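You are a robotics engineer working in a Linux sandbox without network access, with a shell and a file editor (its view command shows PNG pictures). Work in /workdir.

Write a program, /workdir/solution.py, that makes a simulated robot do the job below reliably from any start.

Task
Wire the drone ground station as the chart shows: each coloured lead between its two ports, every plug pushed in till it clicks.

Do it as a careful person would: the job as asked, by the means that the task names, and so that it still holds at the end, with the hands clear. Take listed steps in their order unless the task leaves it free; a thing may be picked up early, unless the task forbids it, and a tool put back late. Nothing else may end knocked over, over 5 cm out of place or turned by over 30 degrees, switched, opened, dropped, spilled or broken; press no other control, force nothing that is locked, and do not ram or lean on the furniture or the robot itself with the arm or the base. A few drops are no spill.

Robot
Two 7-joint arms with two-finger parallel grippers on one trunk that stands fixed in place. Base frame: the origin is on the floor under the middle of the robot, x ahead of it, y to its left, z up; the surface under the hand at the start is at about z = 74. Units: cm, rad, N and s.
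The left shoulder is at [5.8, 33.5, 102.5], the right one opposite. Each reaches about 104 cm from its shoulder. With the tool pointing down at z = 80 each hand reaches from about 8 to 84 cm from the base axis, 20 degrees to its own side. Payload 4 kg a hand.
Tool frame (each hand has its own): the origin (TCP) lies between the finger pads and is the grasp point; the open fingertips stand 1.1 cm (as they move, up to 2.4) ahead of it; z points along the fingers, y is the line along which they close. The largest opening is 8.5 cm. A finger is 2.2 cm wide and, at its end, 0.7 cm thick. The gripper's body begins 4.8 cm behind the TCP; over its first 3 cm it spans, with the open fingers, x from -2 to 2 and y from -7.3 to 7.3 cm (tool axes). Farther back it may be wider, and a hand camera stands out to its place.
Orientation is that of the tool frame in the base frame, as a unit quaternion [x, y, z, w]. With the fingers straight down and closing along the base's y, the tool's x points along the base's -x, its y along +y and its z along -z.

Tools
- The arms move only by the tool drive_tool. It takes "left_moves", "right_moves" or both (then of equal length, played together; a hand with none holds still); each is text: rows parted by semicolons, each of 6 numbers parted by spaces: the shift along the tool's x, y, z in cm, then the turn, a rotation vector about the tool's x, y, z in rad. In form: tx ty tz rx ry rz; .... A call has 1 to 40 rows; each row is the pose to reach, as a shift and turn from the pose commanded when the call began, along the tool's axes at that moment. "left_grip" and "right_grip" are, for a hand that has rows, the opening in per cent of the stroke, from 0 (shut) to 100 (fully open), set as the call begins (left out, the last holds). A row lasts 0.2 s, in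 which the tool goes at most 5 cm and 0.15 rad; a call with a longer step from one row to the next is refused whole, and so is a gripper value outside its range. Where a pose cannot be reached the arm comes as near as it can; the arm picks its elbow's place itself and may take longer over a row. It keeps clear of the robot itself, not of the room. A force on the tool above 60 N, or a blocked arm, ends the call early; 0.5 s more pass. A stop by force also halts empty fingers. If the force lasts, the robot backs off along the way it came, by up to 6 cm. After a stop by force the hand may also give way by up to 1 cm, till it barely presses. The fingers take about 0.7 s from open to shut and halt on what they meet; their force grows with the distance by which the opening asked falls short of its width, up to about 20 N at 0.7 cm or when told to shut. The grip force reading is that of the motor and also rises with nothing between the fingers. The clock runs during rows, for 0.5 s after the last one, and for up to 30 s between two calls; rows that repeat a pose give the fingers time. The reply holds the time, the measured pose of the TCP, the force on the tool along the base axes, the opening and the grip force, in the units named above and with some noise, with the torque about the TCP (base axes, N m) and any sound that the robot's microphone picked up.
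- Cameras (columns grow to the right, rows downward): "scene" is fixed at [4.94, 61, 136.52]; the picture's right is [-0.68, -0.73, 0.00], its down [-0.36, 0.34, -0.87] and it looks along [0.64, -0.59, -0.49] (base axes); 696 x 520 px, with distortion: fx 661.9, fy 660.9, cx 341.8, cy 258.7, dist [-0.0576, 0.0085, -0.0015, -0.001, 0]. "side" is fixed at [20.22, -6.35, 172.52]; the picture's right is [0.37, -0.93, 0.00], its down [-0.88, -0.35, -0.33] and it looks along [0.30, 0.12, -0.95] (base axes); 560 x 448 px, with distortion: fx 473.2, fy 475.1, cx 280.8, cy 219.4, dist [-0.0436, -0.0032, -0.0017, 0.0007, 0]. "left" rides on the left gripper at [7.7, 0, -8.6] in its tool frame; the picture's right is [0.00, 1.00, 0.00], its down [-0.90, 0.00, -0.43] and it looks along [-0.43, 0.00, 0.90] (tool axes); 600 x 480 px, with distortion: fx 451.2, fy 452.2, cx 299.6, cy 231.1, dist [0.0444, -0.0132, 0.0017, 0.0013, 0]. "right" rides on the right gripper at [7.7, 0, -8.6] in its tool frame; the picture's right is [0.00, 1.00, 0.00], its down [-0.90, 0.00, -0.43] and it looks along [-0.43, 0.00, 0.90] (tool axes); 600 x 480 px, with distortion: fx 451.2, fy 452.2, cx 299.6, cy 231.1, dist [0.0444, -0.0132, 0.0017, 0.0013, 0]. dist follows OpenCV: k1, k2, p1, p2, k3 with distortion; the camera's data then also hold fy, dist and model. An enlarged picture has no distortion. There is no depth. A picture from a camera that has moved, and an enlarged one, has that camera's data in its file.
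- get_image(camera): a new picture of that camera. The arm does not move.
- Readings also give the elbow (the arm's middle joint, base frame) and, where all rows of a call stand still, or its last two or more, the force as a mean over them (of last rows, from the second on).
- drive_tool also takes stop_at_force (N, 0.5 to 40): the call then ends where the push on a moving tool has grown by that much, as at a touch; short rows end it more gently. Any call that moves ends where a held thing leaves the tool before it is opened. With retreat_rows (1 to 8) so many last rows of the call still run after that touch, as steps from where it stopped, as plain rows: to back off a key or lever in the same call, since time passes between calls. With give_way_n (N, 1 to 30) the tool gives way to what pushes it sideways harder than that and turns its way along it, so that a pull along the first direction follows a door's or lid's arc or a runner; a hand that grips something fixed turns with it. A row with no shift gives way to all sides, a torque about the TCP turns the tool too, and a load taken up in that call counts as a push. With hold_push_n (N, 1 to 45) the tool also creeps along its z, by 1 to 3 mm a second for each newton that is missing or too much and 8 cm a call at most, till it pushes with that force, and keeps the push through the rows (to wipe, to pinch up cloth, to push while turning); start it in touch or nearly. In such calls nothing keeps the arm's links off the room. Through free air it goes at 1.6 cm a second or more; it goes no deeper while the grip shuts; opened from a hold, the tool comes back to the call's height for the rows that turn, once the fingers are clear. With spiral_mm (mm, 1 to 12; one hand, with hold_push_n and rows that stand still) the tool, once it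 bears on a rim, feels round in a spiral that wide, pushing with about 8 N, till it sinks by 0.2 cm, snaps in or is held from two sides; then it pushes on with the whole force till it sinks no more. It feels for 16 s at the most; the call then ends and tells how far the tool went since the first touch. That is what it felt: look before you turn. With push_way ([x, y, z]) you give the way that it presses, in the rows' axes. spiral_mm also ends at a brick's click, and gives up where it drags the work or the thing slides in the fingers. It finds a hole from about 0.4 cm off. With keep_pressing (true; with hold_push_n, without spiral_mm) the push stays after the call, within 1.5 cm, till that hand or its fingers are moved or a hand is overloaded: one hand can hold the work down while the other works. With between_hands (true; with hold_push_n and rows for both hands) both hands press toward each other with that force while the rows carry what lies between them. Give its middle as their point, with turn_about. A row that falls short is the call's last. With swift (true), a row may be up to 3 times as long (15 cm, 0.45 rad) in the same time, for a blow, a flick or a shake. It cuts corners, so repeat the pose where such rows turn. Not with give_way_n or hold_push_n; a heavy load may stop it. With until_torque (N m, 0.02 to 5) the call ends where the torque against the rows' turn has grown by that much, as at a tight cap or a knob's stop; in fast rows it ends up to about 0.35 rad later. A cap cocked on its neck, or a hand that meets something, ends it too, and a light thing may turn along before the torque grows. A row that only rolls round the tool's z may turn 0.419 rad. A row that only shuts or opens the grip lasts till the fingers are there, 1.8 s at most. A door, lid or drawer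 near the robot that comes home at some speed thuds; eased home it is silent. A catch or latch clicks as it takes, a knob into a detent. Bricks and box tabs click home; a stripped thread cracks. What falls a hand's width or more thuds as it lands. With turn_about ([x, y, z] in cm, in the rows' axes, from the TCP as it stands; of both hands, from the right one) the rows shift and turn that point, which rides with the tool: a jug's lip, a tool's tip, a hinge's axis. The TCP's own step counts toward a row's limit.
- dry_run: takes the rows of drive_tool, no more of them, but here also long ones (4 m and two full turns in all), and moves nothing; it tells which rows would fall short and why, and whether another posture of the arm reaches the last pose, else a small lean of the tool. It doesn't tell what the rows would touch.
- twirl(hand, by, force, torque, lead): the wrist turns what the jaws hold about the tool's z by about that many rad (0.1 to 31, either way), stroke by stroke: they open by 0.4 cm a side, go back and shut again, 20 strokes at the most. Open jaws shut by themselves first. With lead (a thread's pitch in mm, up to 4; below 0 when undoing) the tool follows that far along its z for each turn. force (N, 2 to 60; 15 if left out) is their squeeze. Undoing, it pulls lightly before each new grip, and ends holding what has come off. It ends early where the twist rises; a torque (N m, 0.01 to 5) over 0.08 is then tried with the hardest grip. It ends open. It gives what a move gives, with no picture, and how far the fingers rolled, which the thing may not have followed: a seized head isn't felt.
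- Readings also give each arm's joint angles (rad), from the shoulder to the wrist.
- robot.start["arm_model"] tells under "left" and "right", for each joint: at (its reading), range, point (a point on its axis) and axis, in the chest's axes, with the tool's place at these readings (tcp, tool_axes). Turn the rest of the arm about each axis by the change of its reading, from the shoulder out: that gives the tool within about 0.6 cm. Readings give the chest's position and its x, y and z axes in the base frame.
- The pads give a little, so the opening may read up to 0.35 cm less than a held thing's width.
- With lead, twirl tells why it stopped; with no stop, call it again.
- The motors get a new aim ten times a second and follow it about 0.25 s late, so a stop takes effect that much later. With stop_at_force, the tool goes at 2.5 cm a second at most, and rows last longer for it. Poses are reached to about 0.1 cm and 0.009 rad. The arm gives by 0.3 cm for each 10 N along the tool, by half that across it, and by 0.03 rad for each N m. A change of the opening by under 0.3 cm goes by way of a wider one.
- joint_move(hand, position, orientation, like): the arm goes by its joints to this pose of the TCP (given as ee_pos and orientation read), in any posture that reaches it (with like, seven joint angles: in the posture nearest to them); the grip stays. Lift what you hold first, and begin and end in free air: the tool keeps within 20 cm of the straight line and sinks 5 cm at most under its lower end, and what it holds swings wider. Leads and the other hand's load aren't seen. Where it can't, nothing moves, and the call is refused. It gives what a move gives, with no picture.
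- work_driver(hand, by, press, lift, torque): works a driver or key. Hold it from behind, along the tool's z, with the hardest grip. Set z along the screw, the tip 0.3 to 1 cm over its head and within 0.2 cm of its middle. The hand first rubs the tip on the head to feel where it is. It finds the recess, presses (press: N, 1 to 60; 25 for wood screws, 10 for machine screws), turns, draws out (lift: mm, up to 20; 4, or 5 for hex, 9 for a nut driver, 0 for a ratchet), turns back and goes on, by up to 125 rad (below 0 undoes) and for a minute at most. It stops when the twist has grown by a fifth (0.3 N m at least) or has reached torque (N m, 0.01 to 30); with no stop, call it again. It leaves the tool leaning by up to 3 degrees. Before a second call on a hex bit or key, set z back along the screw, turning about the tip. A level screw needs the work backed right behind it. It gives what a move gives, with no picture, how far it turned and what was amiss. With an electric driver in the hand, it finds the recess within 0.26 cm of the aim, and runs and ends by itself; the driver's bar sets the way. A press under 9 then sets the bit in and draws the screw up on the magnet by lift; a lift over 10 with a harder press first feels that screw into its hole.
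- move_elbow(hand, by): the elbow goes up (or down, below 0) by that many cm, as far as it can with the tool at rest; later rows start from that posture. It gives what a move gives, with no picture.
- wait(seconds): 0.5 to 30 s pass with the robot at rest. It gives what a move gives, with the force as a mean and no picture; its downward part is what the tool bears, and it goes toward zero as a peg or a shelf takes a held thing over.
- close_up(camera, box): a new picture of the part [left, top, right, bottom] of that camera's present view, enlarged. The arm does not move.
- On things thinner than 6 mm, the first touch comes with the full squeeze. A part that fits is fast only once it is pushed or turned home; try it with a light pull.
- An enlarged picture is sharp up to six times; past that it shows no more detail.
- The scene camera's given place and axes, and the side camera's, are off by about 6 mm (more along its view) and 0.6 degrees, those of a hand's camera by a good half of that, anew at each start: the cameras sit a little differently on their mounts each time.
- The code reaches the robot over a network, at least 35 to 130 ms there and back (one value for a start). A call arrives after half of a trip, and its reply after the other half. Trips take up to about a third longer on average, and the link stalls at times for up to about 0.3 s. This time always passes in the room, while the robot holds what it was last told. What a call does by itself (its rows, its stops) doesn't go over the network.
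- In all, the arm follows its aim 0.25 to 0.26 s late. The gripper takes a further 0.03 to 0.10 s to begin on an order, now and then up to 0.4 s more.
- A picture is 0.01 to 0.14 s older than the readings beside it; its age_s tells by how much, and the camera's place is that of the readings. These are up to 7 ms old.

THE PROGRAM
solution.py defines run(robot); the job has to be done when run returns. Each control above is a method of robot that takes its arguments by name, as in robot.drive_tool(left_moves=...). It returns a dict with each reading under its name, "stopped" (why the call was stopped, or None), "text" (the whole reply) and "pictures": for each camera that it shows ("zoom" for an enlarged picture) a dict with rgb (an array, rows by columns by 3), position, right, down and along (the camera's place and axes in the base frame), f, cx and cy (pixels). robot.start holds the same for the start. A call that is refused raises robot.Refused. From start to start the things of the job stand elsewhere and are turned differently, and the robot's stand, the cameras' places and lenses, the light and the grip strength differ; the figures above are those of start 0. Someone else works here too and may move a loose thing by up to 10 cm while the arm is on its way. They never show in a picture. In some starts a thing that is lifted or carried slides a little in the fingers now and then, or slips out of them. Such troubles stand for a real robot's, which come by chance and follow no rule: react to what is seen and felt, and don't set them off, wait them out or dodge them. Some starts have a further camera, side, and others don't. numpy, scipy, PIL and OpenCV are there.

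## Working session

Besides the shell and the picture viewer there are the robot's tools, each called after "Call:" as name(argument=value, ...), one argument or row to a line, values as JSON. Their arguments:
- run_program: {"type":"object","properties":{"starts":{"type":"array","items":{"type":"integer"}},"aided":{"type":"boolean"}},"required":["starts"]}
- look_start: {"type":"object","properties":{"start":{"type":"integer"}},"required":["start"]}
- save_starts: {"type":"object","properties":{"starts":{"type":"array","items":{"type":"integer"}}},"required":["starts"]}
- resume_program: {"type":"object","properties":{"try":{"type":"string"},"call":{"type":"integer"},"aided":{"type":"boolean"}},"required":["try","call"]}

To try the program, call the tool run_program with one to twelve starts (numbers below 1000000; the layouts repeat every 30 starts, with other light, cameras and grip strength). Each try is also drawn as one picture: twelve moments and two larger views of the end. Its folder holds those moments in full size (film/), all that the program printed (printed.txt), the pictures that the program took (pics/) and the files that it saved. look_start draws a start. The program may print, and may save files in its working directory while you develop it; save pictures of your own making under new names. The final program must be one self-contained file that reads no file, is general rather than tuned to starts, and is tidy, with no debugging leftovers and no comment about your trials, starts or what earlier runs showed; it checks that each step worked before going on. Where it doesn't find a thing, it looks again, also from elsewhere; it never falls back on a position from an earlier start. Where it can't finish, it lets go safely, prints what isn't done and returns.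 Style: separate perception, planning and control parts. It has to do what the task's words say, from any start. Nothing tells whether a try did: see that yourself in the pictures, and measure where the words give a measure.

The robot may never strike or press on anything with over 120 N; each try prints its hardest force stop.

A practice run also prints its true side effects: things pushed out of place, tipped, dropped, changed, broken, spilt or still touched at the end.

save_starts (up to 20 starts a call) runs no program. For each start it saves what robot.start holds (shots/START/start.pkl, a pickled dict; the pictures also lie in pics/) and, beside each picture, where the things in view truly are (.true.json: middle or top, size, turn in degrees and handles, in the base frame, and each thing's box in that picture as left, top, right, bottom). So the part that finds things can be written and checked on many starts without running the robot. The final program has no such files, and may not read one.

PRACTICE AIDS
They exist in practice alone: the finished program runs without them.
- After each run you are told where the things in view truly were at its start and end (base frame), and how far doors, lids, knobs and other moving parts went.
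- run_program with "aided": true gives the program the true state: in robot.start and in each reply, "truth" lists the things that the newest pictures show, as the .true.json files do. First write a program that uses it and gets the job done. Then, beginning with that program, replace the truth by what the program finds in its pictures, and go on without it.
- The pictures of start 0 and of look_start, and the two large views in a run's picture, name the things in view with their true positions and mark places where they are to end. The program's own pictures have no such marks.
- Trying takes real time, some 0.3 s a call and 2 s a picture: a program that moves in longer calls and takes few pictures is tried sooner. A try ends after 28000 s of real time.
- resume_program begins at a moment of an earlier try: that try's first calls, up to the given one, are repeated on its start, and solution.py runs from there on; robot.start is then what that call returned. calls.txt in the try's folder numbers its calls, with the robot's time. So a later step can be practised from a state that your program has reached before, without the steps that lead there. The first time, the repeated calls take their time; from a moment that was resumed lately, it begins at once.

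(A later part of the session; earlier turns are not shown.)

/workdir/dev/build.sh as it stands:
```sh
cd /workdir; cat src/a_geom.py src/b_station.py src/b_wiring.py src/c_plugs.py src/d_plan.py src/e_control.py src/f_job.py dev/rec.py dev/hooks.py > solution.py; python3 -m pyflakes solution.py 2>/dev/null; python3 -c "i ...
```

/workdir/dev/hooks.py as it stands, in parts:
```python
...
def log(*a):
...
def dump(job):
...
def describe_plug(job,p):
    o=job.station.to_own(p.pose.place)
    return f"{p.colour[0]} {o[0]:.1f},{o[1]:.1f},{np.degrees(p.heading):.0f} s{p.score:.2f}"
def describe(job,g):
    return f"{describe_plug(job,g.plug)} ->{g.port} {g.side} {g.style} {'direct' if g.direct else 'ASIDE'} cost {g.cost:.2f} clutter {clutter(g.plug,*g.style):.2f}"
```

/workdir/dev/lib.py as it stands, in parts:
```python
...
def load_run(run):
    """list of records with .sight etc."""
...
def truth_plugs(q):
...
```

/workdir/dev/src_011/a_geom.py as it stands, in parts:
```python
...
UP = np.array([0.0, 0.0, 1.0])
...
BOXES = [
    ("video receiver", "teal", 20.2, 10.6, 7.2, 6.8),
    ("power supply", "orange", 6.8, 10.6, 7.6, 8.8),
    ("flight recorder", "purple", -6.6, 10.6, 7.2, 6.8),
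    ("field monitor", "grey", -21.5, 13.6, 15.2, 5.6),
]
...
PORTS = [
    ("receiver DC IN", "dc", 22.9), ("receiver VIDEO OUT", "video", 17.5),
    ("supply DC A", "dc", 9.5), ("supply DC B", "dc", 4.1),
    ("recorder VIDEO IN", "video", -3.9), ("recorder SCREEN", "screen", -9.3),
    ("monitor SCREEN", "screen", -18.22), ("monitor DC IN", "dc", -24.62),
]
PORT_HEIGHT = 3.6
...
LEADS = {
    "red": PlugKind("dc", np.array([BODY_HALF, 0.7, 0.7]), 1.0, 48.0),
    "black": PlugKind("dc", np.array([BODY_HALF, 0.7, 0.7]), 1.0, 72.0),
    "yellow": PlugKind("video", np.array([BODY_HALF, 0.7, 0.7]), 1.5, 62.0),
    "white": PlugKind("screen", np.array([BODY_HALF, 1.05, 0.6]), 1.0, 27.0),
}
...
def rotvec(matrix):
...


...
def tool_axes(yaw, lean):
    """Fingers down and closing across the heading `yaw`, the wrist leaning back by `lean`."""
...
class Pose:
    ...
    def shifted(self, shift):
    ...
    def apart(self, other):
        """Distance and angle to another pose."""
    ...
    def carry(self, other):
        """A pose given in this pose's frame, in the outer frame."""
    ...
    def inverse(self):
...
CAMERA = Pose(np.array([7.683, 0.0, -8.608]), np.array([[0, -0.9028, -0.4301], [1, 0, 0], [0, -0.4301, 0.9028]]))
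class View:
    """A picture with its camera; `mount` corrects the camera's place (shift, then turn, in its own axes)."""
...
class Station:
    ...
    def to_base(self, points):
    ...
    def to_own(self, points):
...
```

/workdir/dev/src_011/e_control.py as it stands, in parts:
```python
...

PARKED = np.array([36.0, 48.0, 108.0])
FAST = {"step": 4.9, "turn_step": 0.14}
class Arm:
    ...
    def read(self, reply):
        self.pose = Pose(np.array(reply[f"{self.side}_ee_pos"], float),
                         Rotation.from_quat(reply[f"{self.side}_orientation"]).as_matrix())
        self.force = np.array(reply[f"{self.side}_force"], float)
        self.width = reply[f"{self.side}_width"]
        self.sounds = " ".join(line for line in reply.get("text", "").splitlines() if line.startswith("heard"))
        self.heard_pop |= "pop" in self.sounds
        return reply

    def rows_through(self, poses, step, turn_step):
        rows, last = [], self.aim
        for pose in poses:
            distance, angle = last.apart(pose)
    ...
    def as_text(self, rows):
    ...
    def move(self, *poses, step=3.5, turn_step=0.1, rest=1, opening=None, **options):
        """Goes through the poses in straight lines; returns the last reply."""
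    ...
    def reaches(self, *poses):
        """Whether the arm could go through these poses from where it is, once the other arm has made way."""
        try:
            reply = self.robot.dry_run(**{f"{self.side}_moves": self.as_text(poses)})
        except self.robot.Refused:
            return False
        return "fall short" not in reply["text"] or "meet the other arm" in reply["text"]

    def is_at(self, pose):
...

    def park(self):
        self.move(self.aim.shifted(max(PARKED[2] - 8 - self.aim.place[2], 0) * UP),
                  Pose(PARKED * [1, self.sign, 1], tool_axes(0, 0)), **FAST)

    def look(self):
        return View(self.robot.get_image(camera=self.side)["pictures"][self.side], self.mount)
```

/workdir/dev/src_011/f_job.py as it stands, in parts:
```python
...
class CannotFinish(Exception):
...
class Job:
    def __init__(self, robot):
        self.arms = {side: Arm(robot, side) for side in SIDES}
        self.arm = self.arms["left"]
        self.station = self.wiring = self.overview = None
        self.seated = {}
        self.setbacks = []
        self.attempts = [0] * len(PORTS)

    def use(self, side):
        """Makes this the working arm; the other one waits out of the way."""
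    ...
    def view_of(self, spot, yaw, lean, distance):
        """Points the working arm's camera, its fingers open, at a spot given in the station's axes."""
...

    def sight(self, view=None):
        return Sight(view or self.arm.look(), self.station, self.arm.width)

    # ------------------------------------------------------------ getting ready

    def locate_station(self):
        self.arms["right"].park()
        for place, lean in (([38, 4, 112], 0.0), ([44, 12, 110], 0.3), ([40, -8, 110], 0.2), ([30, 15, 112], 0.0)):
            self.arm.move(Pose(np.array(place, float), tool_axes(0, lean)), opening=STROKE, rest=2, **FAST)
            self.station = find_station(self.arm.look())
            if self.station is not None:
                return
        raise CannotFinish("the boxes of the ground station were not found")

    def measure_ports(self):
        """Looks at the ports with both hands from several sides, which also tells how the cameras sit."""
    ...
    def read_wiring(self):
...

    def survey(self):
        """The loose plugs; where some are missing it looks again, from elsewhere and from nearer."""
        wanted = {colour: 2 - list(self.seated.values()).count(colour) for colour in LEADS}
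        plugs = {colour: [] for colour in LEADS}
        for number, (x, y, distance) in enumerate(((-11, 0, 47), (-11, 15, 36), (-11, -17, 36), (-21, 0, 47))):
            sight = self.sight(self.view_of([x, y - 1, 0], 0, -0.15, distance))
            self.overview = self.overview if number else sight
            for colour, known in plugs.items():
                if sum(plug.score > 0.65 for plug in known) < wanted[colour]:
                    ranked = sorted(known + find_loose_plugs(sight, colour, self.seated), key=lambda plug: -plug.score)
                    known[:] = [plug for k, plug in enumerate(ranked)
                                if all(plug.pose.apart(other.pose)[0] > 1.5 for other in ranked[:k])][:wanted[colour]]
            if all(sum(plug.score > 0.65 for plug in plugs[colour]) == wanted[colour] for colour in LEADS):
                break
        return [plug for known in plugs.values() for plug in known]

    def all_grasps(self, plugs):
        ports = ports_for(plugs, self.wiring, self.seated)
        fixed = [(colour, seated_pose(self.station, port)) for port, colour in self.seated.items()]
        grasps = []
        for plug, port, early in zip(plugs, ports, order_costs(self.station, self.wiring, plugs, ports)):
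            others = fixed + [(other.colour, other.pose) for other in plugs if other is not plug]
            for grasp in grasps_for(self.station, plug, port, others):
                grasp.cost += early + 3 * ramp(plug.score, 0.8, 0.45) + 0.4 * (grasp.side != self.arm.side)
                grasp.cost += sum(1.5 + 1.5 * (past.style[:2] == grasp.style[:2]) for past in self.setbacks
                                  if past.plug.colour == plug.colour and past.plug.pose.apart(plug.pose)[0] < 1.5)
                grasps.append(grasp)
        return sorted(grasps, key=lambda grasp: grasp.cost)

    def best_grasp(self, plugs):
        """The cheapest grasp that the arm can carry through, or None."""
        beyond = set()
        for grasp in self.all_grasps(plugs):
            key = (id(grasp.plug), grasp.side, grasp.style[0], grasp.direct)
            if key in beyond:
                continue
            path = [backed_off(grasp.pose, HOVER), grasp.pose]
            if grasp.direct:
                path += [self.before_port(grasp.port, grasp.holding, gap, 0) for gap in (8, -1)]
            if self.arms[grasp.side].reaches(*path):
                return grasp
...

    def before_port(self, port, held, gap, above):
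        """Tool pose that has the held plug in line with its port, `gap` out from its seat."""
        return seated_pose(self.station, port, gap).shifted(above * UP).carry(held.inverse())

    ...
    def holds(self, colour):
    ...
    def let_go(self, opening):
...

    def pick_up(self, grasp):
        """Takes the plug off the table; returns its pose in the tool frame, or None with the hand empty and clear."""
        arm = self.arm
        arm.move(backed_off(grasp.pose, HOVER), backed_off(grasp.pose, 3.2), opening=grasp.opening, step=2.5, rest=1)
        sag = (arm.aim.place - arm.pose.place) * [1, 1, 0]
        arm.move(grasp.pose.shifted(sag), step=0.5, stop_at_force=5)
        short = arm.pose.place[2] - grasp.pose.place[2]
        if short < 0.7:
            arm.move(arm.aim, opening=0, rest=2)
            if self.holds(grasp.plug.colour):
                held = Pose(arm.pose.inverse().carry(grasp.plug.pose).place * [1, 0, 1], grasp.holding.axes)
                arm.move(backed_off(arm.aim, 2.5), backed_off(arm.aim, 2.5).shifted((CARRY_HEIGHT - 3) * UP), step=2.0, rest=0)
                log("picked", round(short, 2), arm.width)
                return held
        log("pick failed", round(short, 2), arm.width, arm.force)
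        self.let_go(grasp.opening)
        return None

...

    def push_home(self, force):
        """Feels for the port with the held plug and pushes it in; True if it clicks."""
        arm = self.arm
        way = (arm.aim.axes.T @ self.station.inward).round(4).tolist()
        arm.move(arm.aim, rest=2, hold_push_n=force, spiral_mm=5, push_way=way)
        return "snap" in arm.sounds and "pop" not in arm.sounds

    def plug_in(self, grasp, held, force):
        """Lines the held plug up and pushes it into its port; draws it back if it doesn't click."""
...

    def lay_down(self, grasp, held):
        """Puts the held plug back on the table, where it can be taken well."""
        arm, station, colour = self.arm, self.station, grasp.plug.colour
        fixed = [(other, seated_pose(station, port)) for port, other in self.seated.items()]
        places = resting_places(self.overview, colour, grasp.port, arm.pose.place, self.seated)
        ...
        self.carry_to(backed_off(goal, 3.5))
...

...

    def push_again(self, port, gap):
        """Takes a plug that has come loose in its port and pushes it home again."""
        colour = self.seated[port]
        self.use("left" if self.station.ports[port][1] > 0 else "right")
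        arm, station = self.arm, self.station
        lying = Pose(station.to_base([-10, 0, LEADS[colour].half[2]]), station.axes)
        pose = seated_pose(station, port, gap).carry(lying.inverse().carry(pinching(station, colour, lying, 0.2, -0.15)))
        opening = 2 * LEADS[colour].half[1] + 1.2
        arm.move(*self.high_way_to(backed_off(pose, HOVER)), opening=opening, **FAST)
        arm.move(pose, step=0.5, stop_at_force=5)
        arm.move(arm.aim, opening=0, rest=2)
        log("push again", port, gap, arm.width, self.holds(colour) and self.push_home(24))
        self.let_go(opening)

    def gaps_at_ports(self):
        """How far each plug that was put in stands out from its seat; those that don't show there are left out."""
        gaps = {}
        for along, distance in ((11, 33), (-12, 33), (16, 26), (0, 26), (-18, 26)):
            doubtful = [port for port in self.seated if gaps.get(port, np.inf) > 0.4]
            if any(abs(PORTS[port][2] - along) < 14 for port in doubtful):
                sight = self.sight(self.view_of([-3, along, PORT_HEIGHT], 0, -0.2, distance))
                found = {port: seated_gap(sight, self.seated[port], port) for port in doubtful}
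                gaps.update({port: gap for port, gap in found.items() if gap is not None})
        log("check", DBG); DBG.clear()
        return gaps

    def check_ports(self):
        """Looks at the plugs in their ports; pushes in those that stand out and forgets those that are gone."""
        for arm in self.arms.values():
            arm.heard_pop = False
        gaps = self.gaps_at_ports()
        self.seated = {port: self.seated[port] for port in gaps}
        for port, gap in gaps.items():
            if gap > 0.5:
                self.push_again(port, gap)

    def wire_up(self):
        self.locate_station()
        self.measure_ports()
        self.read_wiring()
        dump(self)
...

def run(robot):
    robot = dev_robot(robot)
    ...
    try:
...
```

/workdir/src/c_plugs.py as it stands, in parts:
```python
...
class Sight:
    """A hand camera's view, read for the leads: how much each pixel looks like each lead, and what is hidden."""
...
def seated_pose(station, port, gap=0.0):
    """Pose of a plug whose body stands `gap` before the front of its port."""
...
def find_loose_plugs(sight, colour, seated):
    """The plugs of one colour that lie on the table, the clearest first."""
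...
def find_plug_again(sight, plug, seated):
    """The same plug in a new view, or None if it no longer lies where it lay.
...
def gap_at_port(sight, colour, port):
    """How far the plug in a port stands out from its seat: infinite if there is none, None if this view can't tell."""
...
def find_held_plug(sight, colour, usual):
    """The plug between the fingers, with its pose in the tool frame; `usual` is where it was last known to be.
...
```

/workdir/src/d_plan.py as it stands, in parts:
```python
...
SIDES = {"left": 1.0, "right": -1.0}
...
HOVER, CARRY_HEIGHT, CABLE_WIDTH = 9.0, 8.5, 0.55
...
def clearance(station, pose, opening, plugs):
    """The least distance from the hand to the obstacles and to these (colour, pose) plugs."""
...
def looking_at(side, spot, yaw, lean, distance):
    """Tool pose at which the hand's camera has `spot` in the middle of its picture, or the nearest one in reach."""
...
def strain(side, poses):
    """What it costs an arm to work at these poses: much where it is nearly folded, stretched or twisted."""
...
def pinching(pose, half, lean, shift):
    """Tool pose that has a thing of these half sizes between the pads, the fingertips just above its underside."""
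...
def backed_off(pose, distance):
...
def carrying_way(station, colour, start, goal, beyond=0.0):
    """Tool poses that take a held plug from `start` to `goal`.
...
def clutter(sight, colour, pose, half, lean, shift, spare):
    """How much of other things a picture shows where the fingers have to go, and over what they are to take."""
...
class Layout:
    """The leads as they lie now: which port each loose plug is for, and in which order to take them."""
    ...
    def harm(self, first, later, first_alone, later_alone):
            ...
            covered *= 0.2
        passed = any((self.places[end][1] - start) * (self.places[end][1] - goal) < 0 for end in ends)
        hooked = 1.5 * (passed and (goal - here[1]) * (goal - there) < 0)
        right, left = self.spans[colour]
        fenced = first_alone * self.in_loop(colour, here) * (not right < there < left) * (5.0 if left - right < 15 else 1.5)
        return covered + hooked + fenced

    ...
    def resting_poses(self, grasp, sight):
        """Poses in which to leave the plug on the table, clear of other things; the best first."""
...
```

```bash
cd /workdir && python3 - <<'EOF'
def sub(path, old, new):
    s=open(path).read(); assert s.count(old)==1,(path,old,s.count(old)); open(path,'w').write(s.replace(old,new))
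def cut(path, start, end, new):
    s=open(path).read(); a=s.index(start); b=s.index(end,a) if end else len(s); open(path,'w').write(s[:a]+new+s[b:])
P='src/d_plan.py'
sub(P,'''        passed = any((self.places[end][1] - start) * (self.places[end][1] - goal) < 0 for end in ends)
        hooked = 1.5 * (passed and (goal - here[1]) * (goal - there) < 0)
''','''        passed = [(self.places[end][1] - start) * (self.places[end][1] - goal) < 0 for end in ends]
        hooked = 1.5 * (any(passed) and (goal - here[1]) * (goal - there) < 0)
''')
sub(P,'return covered + hooked + fenced','return covered + 0.7 * passed[0] + hooked + fenced')
P='src/e_control.py'
sub(P,'PARKED = np.array([36.0, 48.0, 108.0])','PARKED = np.array([30.0, 62.0, 108.0])')
sub(P,'''        self.width = reply[f"{self.side}_width"]
        self.sounds = " ".join(line for line in reply.get("text", "").splitlines() if line.startswith("heard"))
        self.heard_pop |= "pop" in self.sounds
        return reply
''','''        self.width = reply[f"{self.side}_width"]
        return self.listen(reply)

    def listen(self, reply):
        self.sounds = " ".join(line for line in reply.get("text", "").splitlines() if line.startswith("heard"))
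        self.heard_pop |= "pop" in self.sounds
        return reply
''')
sub(P,', once the other arm has made way.','.')
sub(P,' or "meet the other arm" in reply["text"]','')
sub(P,'reply = self.robot.dry_run(**{f"{self.side}_moves": self.as_text(poses)})','reply = self.listen(self.robot.dry_run(**{f"{self.side}_moves": self.as_text(poses)}))')
cut(P,'    def park(',None,'''    def park(self):
        """Takes the hand up and out to its own side, out of the other arm's way."""
        parked = Pose(PARKED * [1, self.sign, 1], tool_axes(0, 0))
        if not self.is_at(parked):
            self.move(self.aim.shifted(max(PARKED[2] - 8 - self.aim.place[2], 0) * UP), parked, **FAST)

    def look(self):
        return View(self.listen(self.robot.get_image(camera=self.side))["pictures"][self.side], self.mount)
''')
P='src/f_job.py'
sub(P,'''        self.station = self.wiring = self.overview = None
        self.seated = {}
''','''        self.station = self.wiring = self.overview = self.layout = None
        self.seated, self.clicked = {}, set()
''')
sub(P,'''    def sight(self, view=None):
        return Sight(view or self.arm.look(), self.station, self.arm.width)
''','''    def sight(self, view=None):
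        return Sight(view or self.arm.look(), self.station, self.arm.width)

    def sight_of(self, spot, lean, distance):
        """A look at a spot in the station's axes, with the other arm if the working one can't get there."""
        target = self.station.to_base(spot)

        def offside(side):
            pose = looking_at(side, target, self.station.yaw, lean, distance).carry(CAMERA)
            miss = np.linalg.norm(pose.place + distance * pose.axes[:, 2] - target)
            return miss + 4 * (side != self.arm.side) + max(-SIDES[side] * target[1] - 15, 0)

        self.use(min(SIDES, key=offside))
        return self.sight(self.view_of(spot, 0, lean, distance))
''')
cut(P,'    def survey(','    def before_port(','''    def survey(self):
        """The loose plugs; where some are missing it looks again, from elsewhere and from nearer."""
        wanted = {colour: 2 - list(self.seated.values()).count(colour) for colour in LEADS}
        plugs = {colour: [] for colour in LEADS}
        for number, (x, y, distance) in enumerate(((-9, 0, 47), (-9, 15, 34), (-9, -17, 34), (-19, 0, 44))):
            sight = self.sight_of([x, y - 1, 0], -0.15, distance)
            self.overview = self.overview if number else sight
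            for colour, known in plugs.items():
                if sum(plug.score > 0.65 for plug in known) < wanted[colour]:
                    ranked = sorted(known + find_loose_plugs(sight, colour, self.seated), key=lambda plug: -plug.score)
                    known[:] = [plug for k, plug in enumerate(ranked)
                                if all(plug.pose.apart(other.pose)[0] > 1.5 for other in ranked[:k])][:wanted[colour]]
            if all(sum(plug.score > 0.65 for plug in plugs[colour]) == wanted[colour] for colour in LEADS):
                break
        return [plug for known in plugs.values() for plug in known]

    def best_grasp(self, plugs):
        """The cheapest grasp that an arm can carry through, or None."""
        self.layout = Layout(self.station, self.wiring, self.seated, plugs)
        grasps, beyond = self.layout.grasps(), set()
        for grasp in grasps:
            grasp.cost += 0.4 * (grasp.side != self.arm.side)
            grasp.cost += sum(0.7 + 1.0 * (past.purpose == grasp.purpose) + 1.5 * (past.style == grasp.style)
                              for past in self.setbacks
                              if past.plug.colour == grasp.plug.colour and past.plug.pose.apart(grasp.plug.pose)[0] < 1.5)
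        for grasp in sorted(grasps, key=lambda grasp: grasp.cost):
            key = (id(grasp.plug), grasp.side, grasp.purpose, tuple(grasp.pose.axes[:, 2].round(1)))
            if key in beyond:
                continue
            if grasp.side != self.arm.side:
                self.arm.park()
            arm = self.arms[grasp.side]
            path = self.high_way(arm, backed_off(grasp.pose, HOVER)) + [grasp.pose]
            if grasp.purpose == "plug in":
                path += [self.before_port(grasp.port, grasp.holding, gap, above) for gap, above in ((8, 2), (-1, 0))]
            if arm.reaches(*path):
                return grasp
            beyond.add(key)
        return None

    def look_closer(self, grasp):
        """The plug of this grasp as it shows from near by, or None if it isn't there."""
        if grasp.purpose == "draw out":
            spot = self.station.to_own((grasp.plug.pose.place + grasp.pose.place) / 2)
            return find_plug_again(self.sight_of(spot, -0.2, 28), grasp.plug, self.seated)
        self.use(grasp.side)
        hover = backed_off(grasp.pose, HOVER)
        self.arm.move(*self.high_way(self.arm, hover), opening=grasp.opening, rest=2, **FAST)
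        return find_plug_again(self.sight(), grasp.plug, self.seated) if self.arm.is_at(hover) else None

    def choose(self, plugs):
        """The next grasp, confirmed by a close look at its plug; None if there is none."""
        checked = set()
        while (grasp := self.best_grasp(plugs)) is not None:
            index = next(index for index, plug in enumerate(plugs) if plug is grasp.plug)
            look = (index, grasp.side, grasp.purpose == "draw out")
            if look in checked:
                return grasp
            checked.add(look)
            log("hover", describe(self, grasp))
            plug = self.look_closer(grasp)
            if plug is None:
                self.setbacks.append(grasp)
                return None
            plugs = plugs[:index] + [plug] + plugs[index + 1:]
        return None

    def high_way(self, arm, pose):
        """A way there that stays above the boxes till it is over the goal."""
        distance, angle = arm.aim.apart(pose)
        if distance < 5 and angle < 0.5:
            return [pose]
        safe = self.station.table_z + 19
        return [point.shifted(max(safe - point.place[2], 0) * UP) for point in (arm.aim, pose)] + [pose]

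''')
cut(P,'    def pick_up(','    def push_home(','''    def pinch(self, grasp):
        """Closes the fingers on the plug or its cable; if that fails, the hand ends empty and clear."""
        self.use(grasp.side)
        arm = self.arm
        arm.move(*self.high_way(arm, backed_off(grasp.pose, HOVER)), opening=grasp.opening, rest=0, **FAST)
        arm.move(backed_off(grasp.pose, 3.2), step=2.5, rest=1)
        sag = (arm.aim.place - arm.pose.place) * [1, 1, 0]
        arm.move(grasp.pose.shifted(sag), step=0.5, stop_at_force=5)
        short = arm.pose.place[2] - grasp.pose.place[2]
        if short < 0.7:
            arm.move(arm.aim, opening=0, rest=2)
            if 0.12 < arm.width < 0.9 if grasp.purpose == "draw out" else self.holds(grasp.plug.colour):
                log("picked", round(short, 2), arm.width)
                return True
        log("pick failed", round(short, 2), arm.width, arm.force)
        self.let_go(grasp.opening)
        return False

    def carry_to(self, colour, goal, beyond=0.0):
        self.arm.move(*carrying_way(self.station, colour, self.arm.aim, goal, beyond), step=2.5, turn_step=0.1, rest=1)

    def present(self, grasp, held):
        """Shows the held plug to the camera before its port. Returns how it sits now, and how clearly that showed."""
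        colour, lean = grasp.plug.colour, grasp.style[0]
        gap = 1.5 + 5.3 / np.tan(0.83 - lean) if colour in ("black", "red") else 6.5
        goal = PORTS[grasp.port][2]
        way = goal - self.station.to_own(self.arm.pose.place)[1]
        slack = colour != self.layout.short and way * (sum(self.layout.spans[colour]) - 2 * goal) > 0
        self.carry_to(colour, self.before_port(grasp.port, held, gap, 1.0), np.clip(0.3 * way, -5, 5) * slack * (abs(way) > 4))
        for farther in (3, 0):
            if not self.holds(colour):
                break
            seen = find_held_plug(self.sight(), colour, held)
            log("held", round(seen.score, 2), held.inverse().carry(seen.pose).place.round(2), rotvec(held.inverse().carry(seen.pose).axes).round(2), self.arm.force)
            if seen.score > 0.4:
                return seen.pose, True
            self.arm.move(self.arm.aim.shifted(-farther * self.station.inward), step=2.0)
        return held, False

    def can_plug_in(self, grasp, held):
        """Whether the plug, as it now sits in the fingers, can be brought to its port."""
        distance, angle = grasp.holding.apart(held)
        seating = self.before_port(grasp.port, held, 0, 0)
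        snug = distance < 0.8 and angle < 0.35 or self.attempts[grasp.port] > 2
        room = clearance(self.station, seating, 2 * LEADS[grasp.plug.colour].half[1], [])
        return self.holds(grasp.plug.colour) and snug and room > 0.0 and self.arm.reaches(seating)

''')
cut(P,'    def lay_down(','    def push_again(','''    def resting_goal(self, grasp):
        """Tool pose at which to leave the plug on the table."""
        arm, bodies = self.arm, self.layout.bodies(grasp.plug)
        lifted = (grasp.plug.pose.place[2] - self.station.table_z - LEADS[grasp.plug.colour].half[2]) * UP
        holding = grasp.holding if grasp.purpose != "draw out" else grasp.pose.inverse().carry(grasp.plug.pose.shifted(-lifted))
        goals = (pose.carry(holding.inverse()) for pose in self.layout.resting_poses(grasp, self.overview))
        goals = (goal for goal in goals
                 if strain(arm.side, [goal]) < max(1.0, strain(arm.side, [grasp.pose]))
                 and clearance(self.station, goal, grasp.opening + 0.6, bodies) > 0.5)
        goal = next((goal for goal in islice(goals, 20) if arm.reaches(backed_off(goal, 4), goal)), grasp.pose)
        log("lay down", self.station.to_own(goal.carry(holding).place).round(1))
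        return goal

    def lay_down(self, grasp):
        """Puts the held plug back on the table, where it can be taken well."""
        goal = self.resting_goal(grasp)
        self.carry_to(grasp.plug.colour, backed_off(goal, 3.5))
        self.arm.move(goal, step=0.5, stop_at_force=4)
        self.let_go(grasp.opening + 0.6)

    def draw_out(self, grasp):
        """Slides a plug along the table by its cable, and stops if it catches on something."""
        arm, goal = self.arm, self.resting_goal(grasp)
        arm.move(arm.aim.shifted(0.7 * UP), rest=0)
        reply = arm.move(goal.shifted(0.7 * UP), step=0.5, stop_at_force=5)
        log("drawn", reply["stopped"], arm.force, arm.width)
        self.let_go(grasp.opening + 0.6)

    def handle(self, grasp):
        """Carries out one grasp: takes a plug to its port, or as far as it safely can."""
        arm, colour = self.arms[grasp.side], grasp.plug.colour
        self.setbacks.append(grasp)
        if not self.pinch(grasp):
            return
        if grasp.purpose == "draw out":
            self.draw_out(grasp)
            return
        held = Pose(arm.pose.inverse().carry(grasp.plug.pose).place * [1, 0, 1], grasp.holding.axes)
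        arm.move(backed_off(arm.aim, 2.5), step=2.0, rest=0)
        self.attempts[grasp.port] += grasp.purpose == "plug in"
        for force in (22, 28) if grasp.purpose == "plug in" else ():
            held, clear = self.present(grasp, held)
            if not self.can_plug_in(grasp, held):
                break
            if self.plug_in(grasp, held, force):
                self.seated[grasp.port] = colour
                self.clicked.add(grasp.port)
                print(f"{colour} plug clicked into {PORTS[grasp.port][0]}")
                self.let_go(grasp.opening)
                return
            if not clear:
                break
        if self.holds(colour):
            self.lay_down(grasp)
        else:
            log("lost")
            self.let_go(grasp.opening)

''')
cut(P,'    def push_again(','def run(','''    def push_again(self, port, gap):
        """Takes a plug that has come loose in its port and pushes it home again."""
        colour = self.seated[port]
        self.use("left" if self.station.ports[port][1] > 0 else "right")
        arm, half = self.arm, LEADS[colour].half
        poses = (pinching(seated_pose(self.station, port, gap), half, lean, -0.15) for lean in (0.2, 0.45))
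        pose = max(poses, key=lambda pose: min(clearance(self.station, pose, 2 * half[1] + 1.2, []), 1.0))
        arm.move(*self.high_way(arm, backed_off(pose, HOVER)), opening=2 * half[1] + 1.2, **FAST)
        arm.move(pose, step=0.5, stop_at_force=5)
        arm.move(arm.aim, opening=0, rest=2)
        log("push again", port, gap, arm.width, self.holds(colour) and self.push_home(24))
        self.let_go(2 * half[1] + 1.2)

    def check_ports(self):
        """Looks at the ports whose plugs have clicked; pushes in those that stand out and forgets those that are gone."""
        for arm in self.arms.values():
            arm.heard_pop = False
        gaps = {}
        views = [(13.5, 0.0, 31), (-13.5, 0.0, 31)] + [(box[2], lean, 26) for lean in (-0.2, 0.15) for box in BOXES]
        for along, lean, distance in views:
            doubtful = [port for port in self.clicked if 0.45 < gaps.get(port, 1.0) < np.inf]
            if any(abs(PORTS[port][2] - along) < (12 if distance > 30 else 4) for port in doubtful):
                sight = self.sight_of([-1.5, along, PORT_HEIGHT], lean, distance)
                found = {port: gap_at_port(sight, self.wiring[port], port)
                         for port in doubtful if abs(PORTS[port][2] - along) < 12}
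                gaps.update({port: gap for port, gap in found.items() if gap is not None})
        log("check", {p: round(float(g), 2) for p, g in gaps.items()}, DBG); DBG.clear()
        self.seated = {port: self.wiring[port] for port in self.clicked
                       if gaps.get(port, 0 if port in self.seated else np.inf) < np.inf}
        for port in self.seated:
            if gaps.get(port, 0) > 0.45:
                self.push_again(port, gaps[port])

    def wire_up(self):
        self.locate_station()
        self.measure_ports()
        self.read_wiring()
        dump(self)
        idle = 0
        for _ in range(24):
            plugs = self.survey()
            log("survey", " | ".join(describe_plug(self, plug) for plug in plugs))
            grasp = self.choose(plugs)
            idle = idle + 1 if grasp is None else 0
            if grasp is not None:
                log("take", describe(self, grasp))
                self.handle(grasp)
            if len(self.seated) == len(PORTS) or idle == 2 or any(arm.heard_pop for arm in self.arms.values()):
                self.check_ports()
            if len(self.seated) == len(PORTS):
                return
            if idle > 3:
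                raise CannotFinish("no way was found to take the remaining plugs")
        raise CannotFinish("too many attempts failed")


''')
sub('dev/hooks.py',''' {'direct' if g.direct else 'ASIDE'} cost {g.cost:.2f} clutter {clutter(g.plug,*g.style):.2f}"''',''' {g.purpose.replace('plug in','').upper()} cost {g.cost:.2f} cl {[round(float(clutter(s,g.plug.colour,g.plug.pose,LEADS[g.plug.colour].half,*((g.style) if g.purpose!='draw out' else (0.2,-0.15)),1.2)),1) for s in g.plug.sights]}"''')
sub('dev/hooks.py','''    return f"{p.colour[0]} {o[0]:.1f},{o[1]:.1f},{np.degrees(p.heading):.0f} s{p.score:.2f}"''','''    return f"{p.colour[0]} {o[0]:.1f},{o[1]:.1f},{np.degrees(p.heading):.0f} s{p.score:.2f}"+(f" z{o[2]:.1f}" if o[2]>0.8 else "")''')
EOF
sh dev/build.sh; python3 dev/ord.py | cut -d']' -f2 | sort | uniq -c
cat > dev/t9.py <<'EOF'
# offline planning on logged survey pictures: t9.py run:n,n
exec(open('dev/lib.py').read())
DBG=[]
W=['red','yellow','red','black','yellow','white','white','black']
for a in sys.argv[1:]:
    run,ns=a.split(':'); st,L=load_run(run)
    for n in map(int,ns.split(',')):
        q=L[n]; s=Sight(q['view'],st,q['w']); T=truth_plugs(q)
        seated={k:c for c,p in T for k in range(8) if np.linalg.norm(seated_pose(st,k).place-p.place)<0.6}
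        pl=[p for c in LEADS for p in find_loose_plugs(s,c,seated)[:2-list(seated.values()).count(c)]]
        t=time.time(); lay=Layout(st,W,seated,pl); G=sorted(lay.grasps(),key=lambda g:g.cost); print(run,n,'t',round(time.time()-t,1),len(G))
        seen=set()
        for g in G:
            k=(id(g.plug),g.purpose)
            if k in seen: continue
            seen.add(k)
            if len(seen)>4: break
            print('   ',g.plug.colour,st.to_own(g.plug.pose.place)[:2].round(1),g.port,g.side,g.purpose,g.style,round(g.cost,2),'rest',st.to_own(lay.resting_poses(g,s)[0].place)[:2].round() if g.purpose!='plug in' else '')
EOF
python3 dev/t9.py 011_start10:24,78 011_start7:160 011_start11:114 011_start8:184
```

```text
      1  (rR) wR wL bL rL yL rR bR yR
      1  (rR) wR wL rL yL bL rR yR bR
      2  (yR) (rR) wR wL bL yL rL rR bR yR
      2  bR (yR) (rR) wR wL rR bL yL rL yR
      2  bR rR (yR) wR wL bL yL rL yR
      2  bR rR wR wL bL yL rL yR
      4  bR yL (yR) (rR) wR wL rR bL rL yR
      7  bR yL rR (yR) wR wL bL rL yR
      2  yL (yR) (rR) wR wL bL rL rR bR yR
      3  yL (yR) (rR) wR wL rL bL rR bR yR
      1  yL (yR) wR wL bL rL yR rR bR
      1 18 incomplete 0
      1 21 incomplete 0
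      1 9 incomplete 0
011_start10 24 t 4.7 1243
    red [-10.4 -11.4] 2 left plug in (0.2, -0.15) 0.06 rest 
    black [-13.9 -23.6] 7 right plug in (0.45, -0.15) 0.3 rest 
    yellow [ -6.1 -17.3] 4 right set aside (0.2, -0.15) 0.77 rest [ -7. -23.]
    red [-10.4 -11.4] 2 left set aside (0.2, -0.15) 0.78 rest [-10.  -3.]
011_start10 78 t 2.9 711
    white [-7.9 -7.3] 6 left draw out (0.0, 2) 3.66 rest [-14. -13.]
    black [-9.3 19.1] 3 left plug in (0.2, -0.9) 3.76 rest 
    white [-5.6  5.6] 5 right plug in (0.2, -0.15) 5.2 rest 
    yellow [-6.7 15.8] 1 left plug in (0.2, -0.15) 6.04 rest 
011_start7 160 t 0.5 193
    red [-12.   10.7] 0 left plug in (0.2, -0.15) 0.37 rest 
    red [-12.   10.7] 0 left set aside (0.2, -0.15) 3.26 rest [-14.  20.]
    red [-12.   10.7] 0 left draw out (0.0, 6) 4.33 rest [-18.  16.]
011_start11 114 t 1.5 230
    white [-9.5  5.7] 6 left draw out (0.0, 2) 3.92 rest [-14.  -1.]
    red [-10.5  12.5] 0 right draw out (0.0, 0) 9.67 rest [-11.  23.]
    white [-11.9   9.9] 5 left draw out (0.0, 2) 17.03 rest [-17.  20.]
011_start8 184 t 1.0 135
    yellow [ -5.2 -17.3] 4 left draw out (0.0, 14) 4.82 rest [-14. -22.]
    white [ -6.4 -15.2] 6 left draw out (0.0, 8) 5.77 rest [-13. -20.]
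```

```bash
cd /workdir && ls && ls src dev runs 2>/dev/null && wc -l src/* && cat dev/build.sh
```

```text
dev
pics
runs
shots
solution.py
src
start0
dev:
base.py
build.sh
cam.py
e1.py
e2.py
e3.py
e4.py
e5.py
e6.py
held.py
hooks.py
hreg.py
lay.py
lib.py
logs.py
m.png
mont.py
ord.py
rec.py
reg.py
scene0.png
scene1.png
scene2.png
show.py
side0.png
side1.png
side2.png
sl.sh
src_011
surv.py
t1.py
t2.py
t3.py
t4.py
t5.py
t6.py
t7.py
t8.py
t9.py

runs:
003_start0
004_start0
005_start0
005_start10
005_start3
006_start3
007_start0
008_start0
009_start0
010_start0
010_start10
010_start3
011_start1
011_start10
011_start11
011_start12
011_start2
011_start3
011_start4
011_start5
011_start6
011_start7
011_start8
011_start9

src:
a_geom.py
b_station.py
b_wiring.py
c_plugs.py
d_plan.py
e_control.py
f_job.py
  200 src/a_geom.py
  123 src/b_station.py
   43 src/b_wiring.py
  331 src/c_plugs.py
  297 src/d_plan.py
   80 src/e_control.py
  367 src/f_job.py
 1441 total
cd /workdir; cat src/a_geom.py src/b_station.py src/b_wiring.py src/c_plugs.py src/d_plan.py src/e_control.py src/f_job.py dev/rec.py dev/hooks.py > solution.py; python3 -m pyflakes solution.py 2>/dev/null; python3 -c "import solution"
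```

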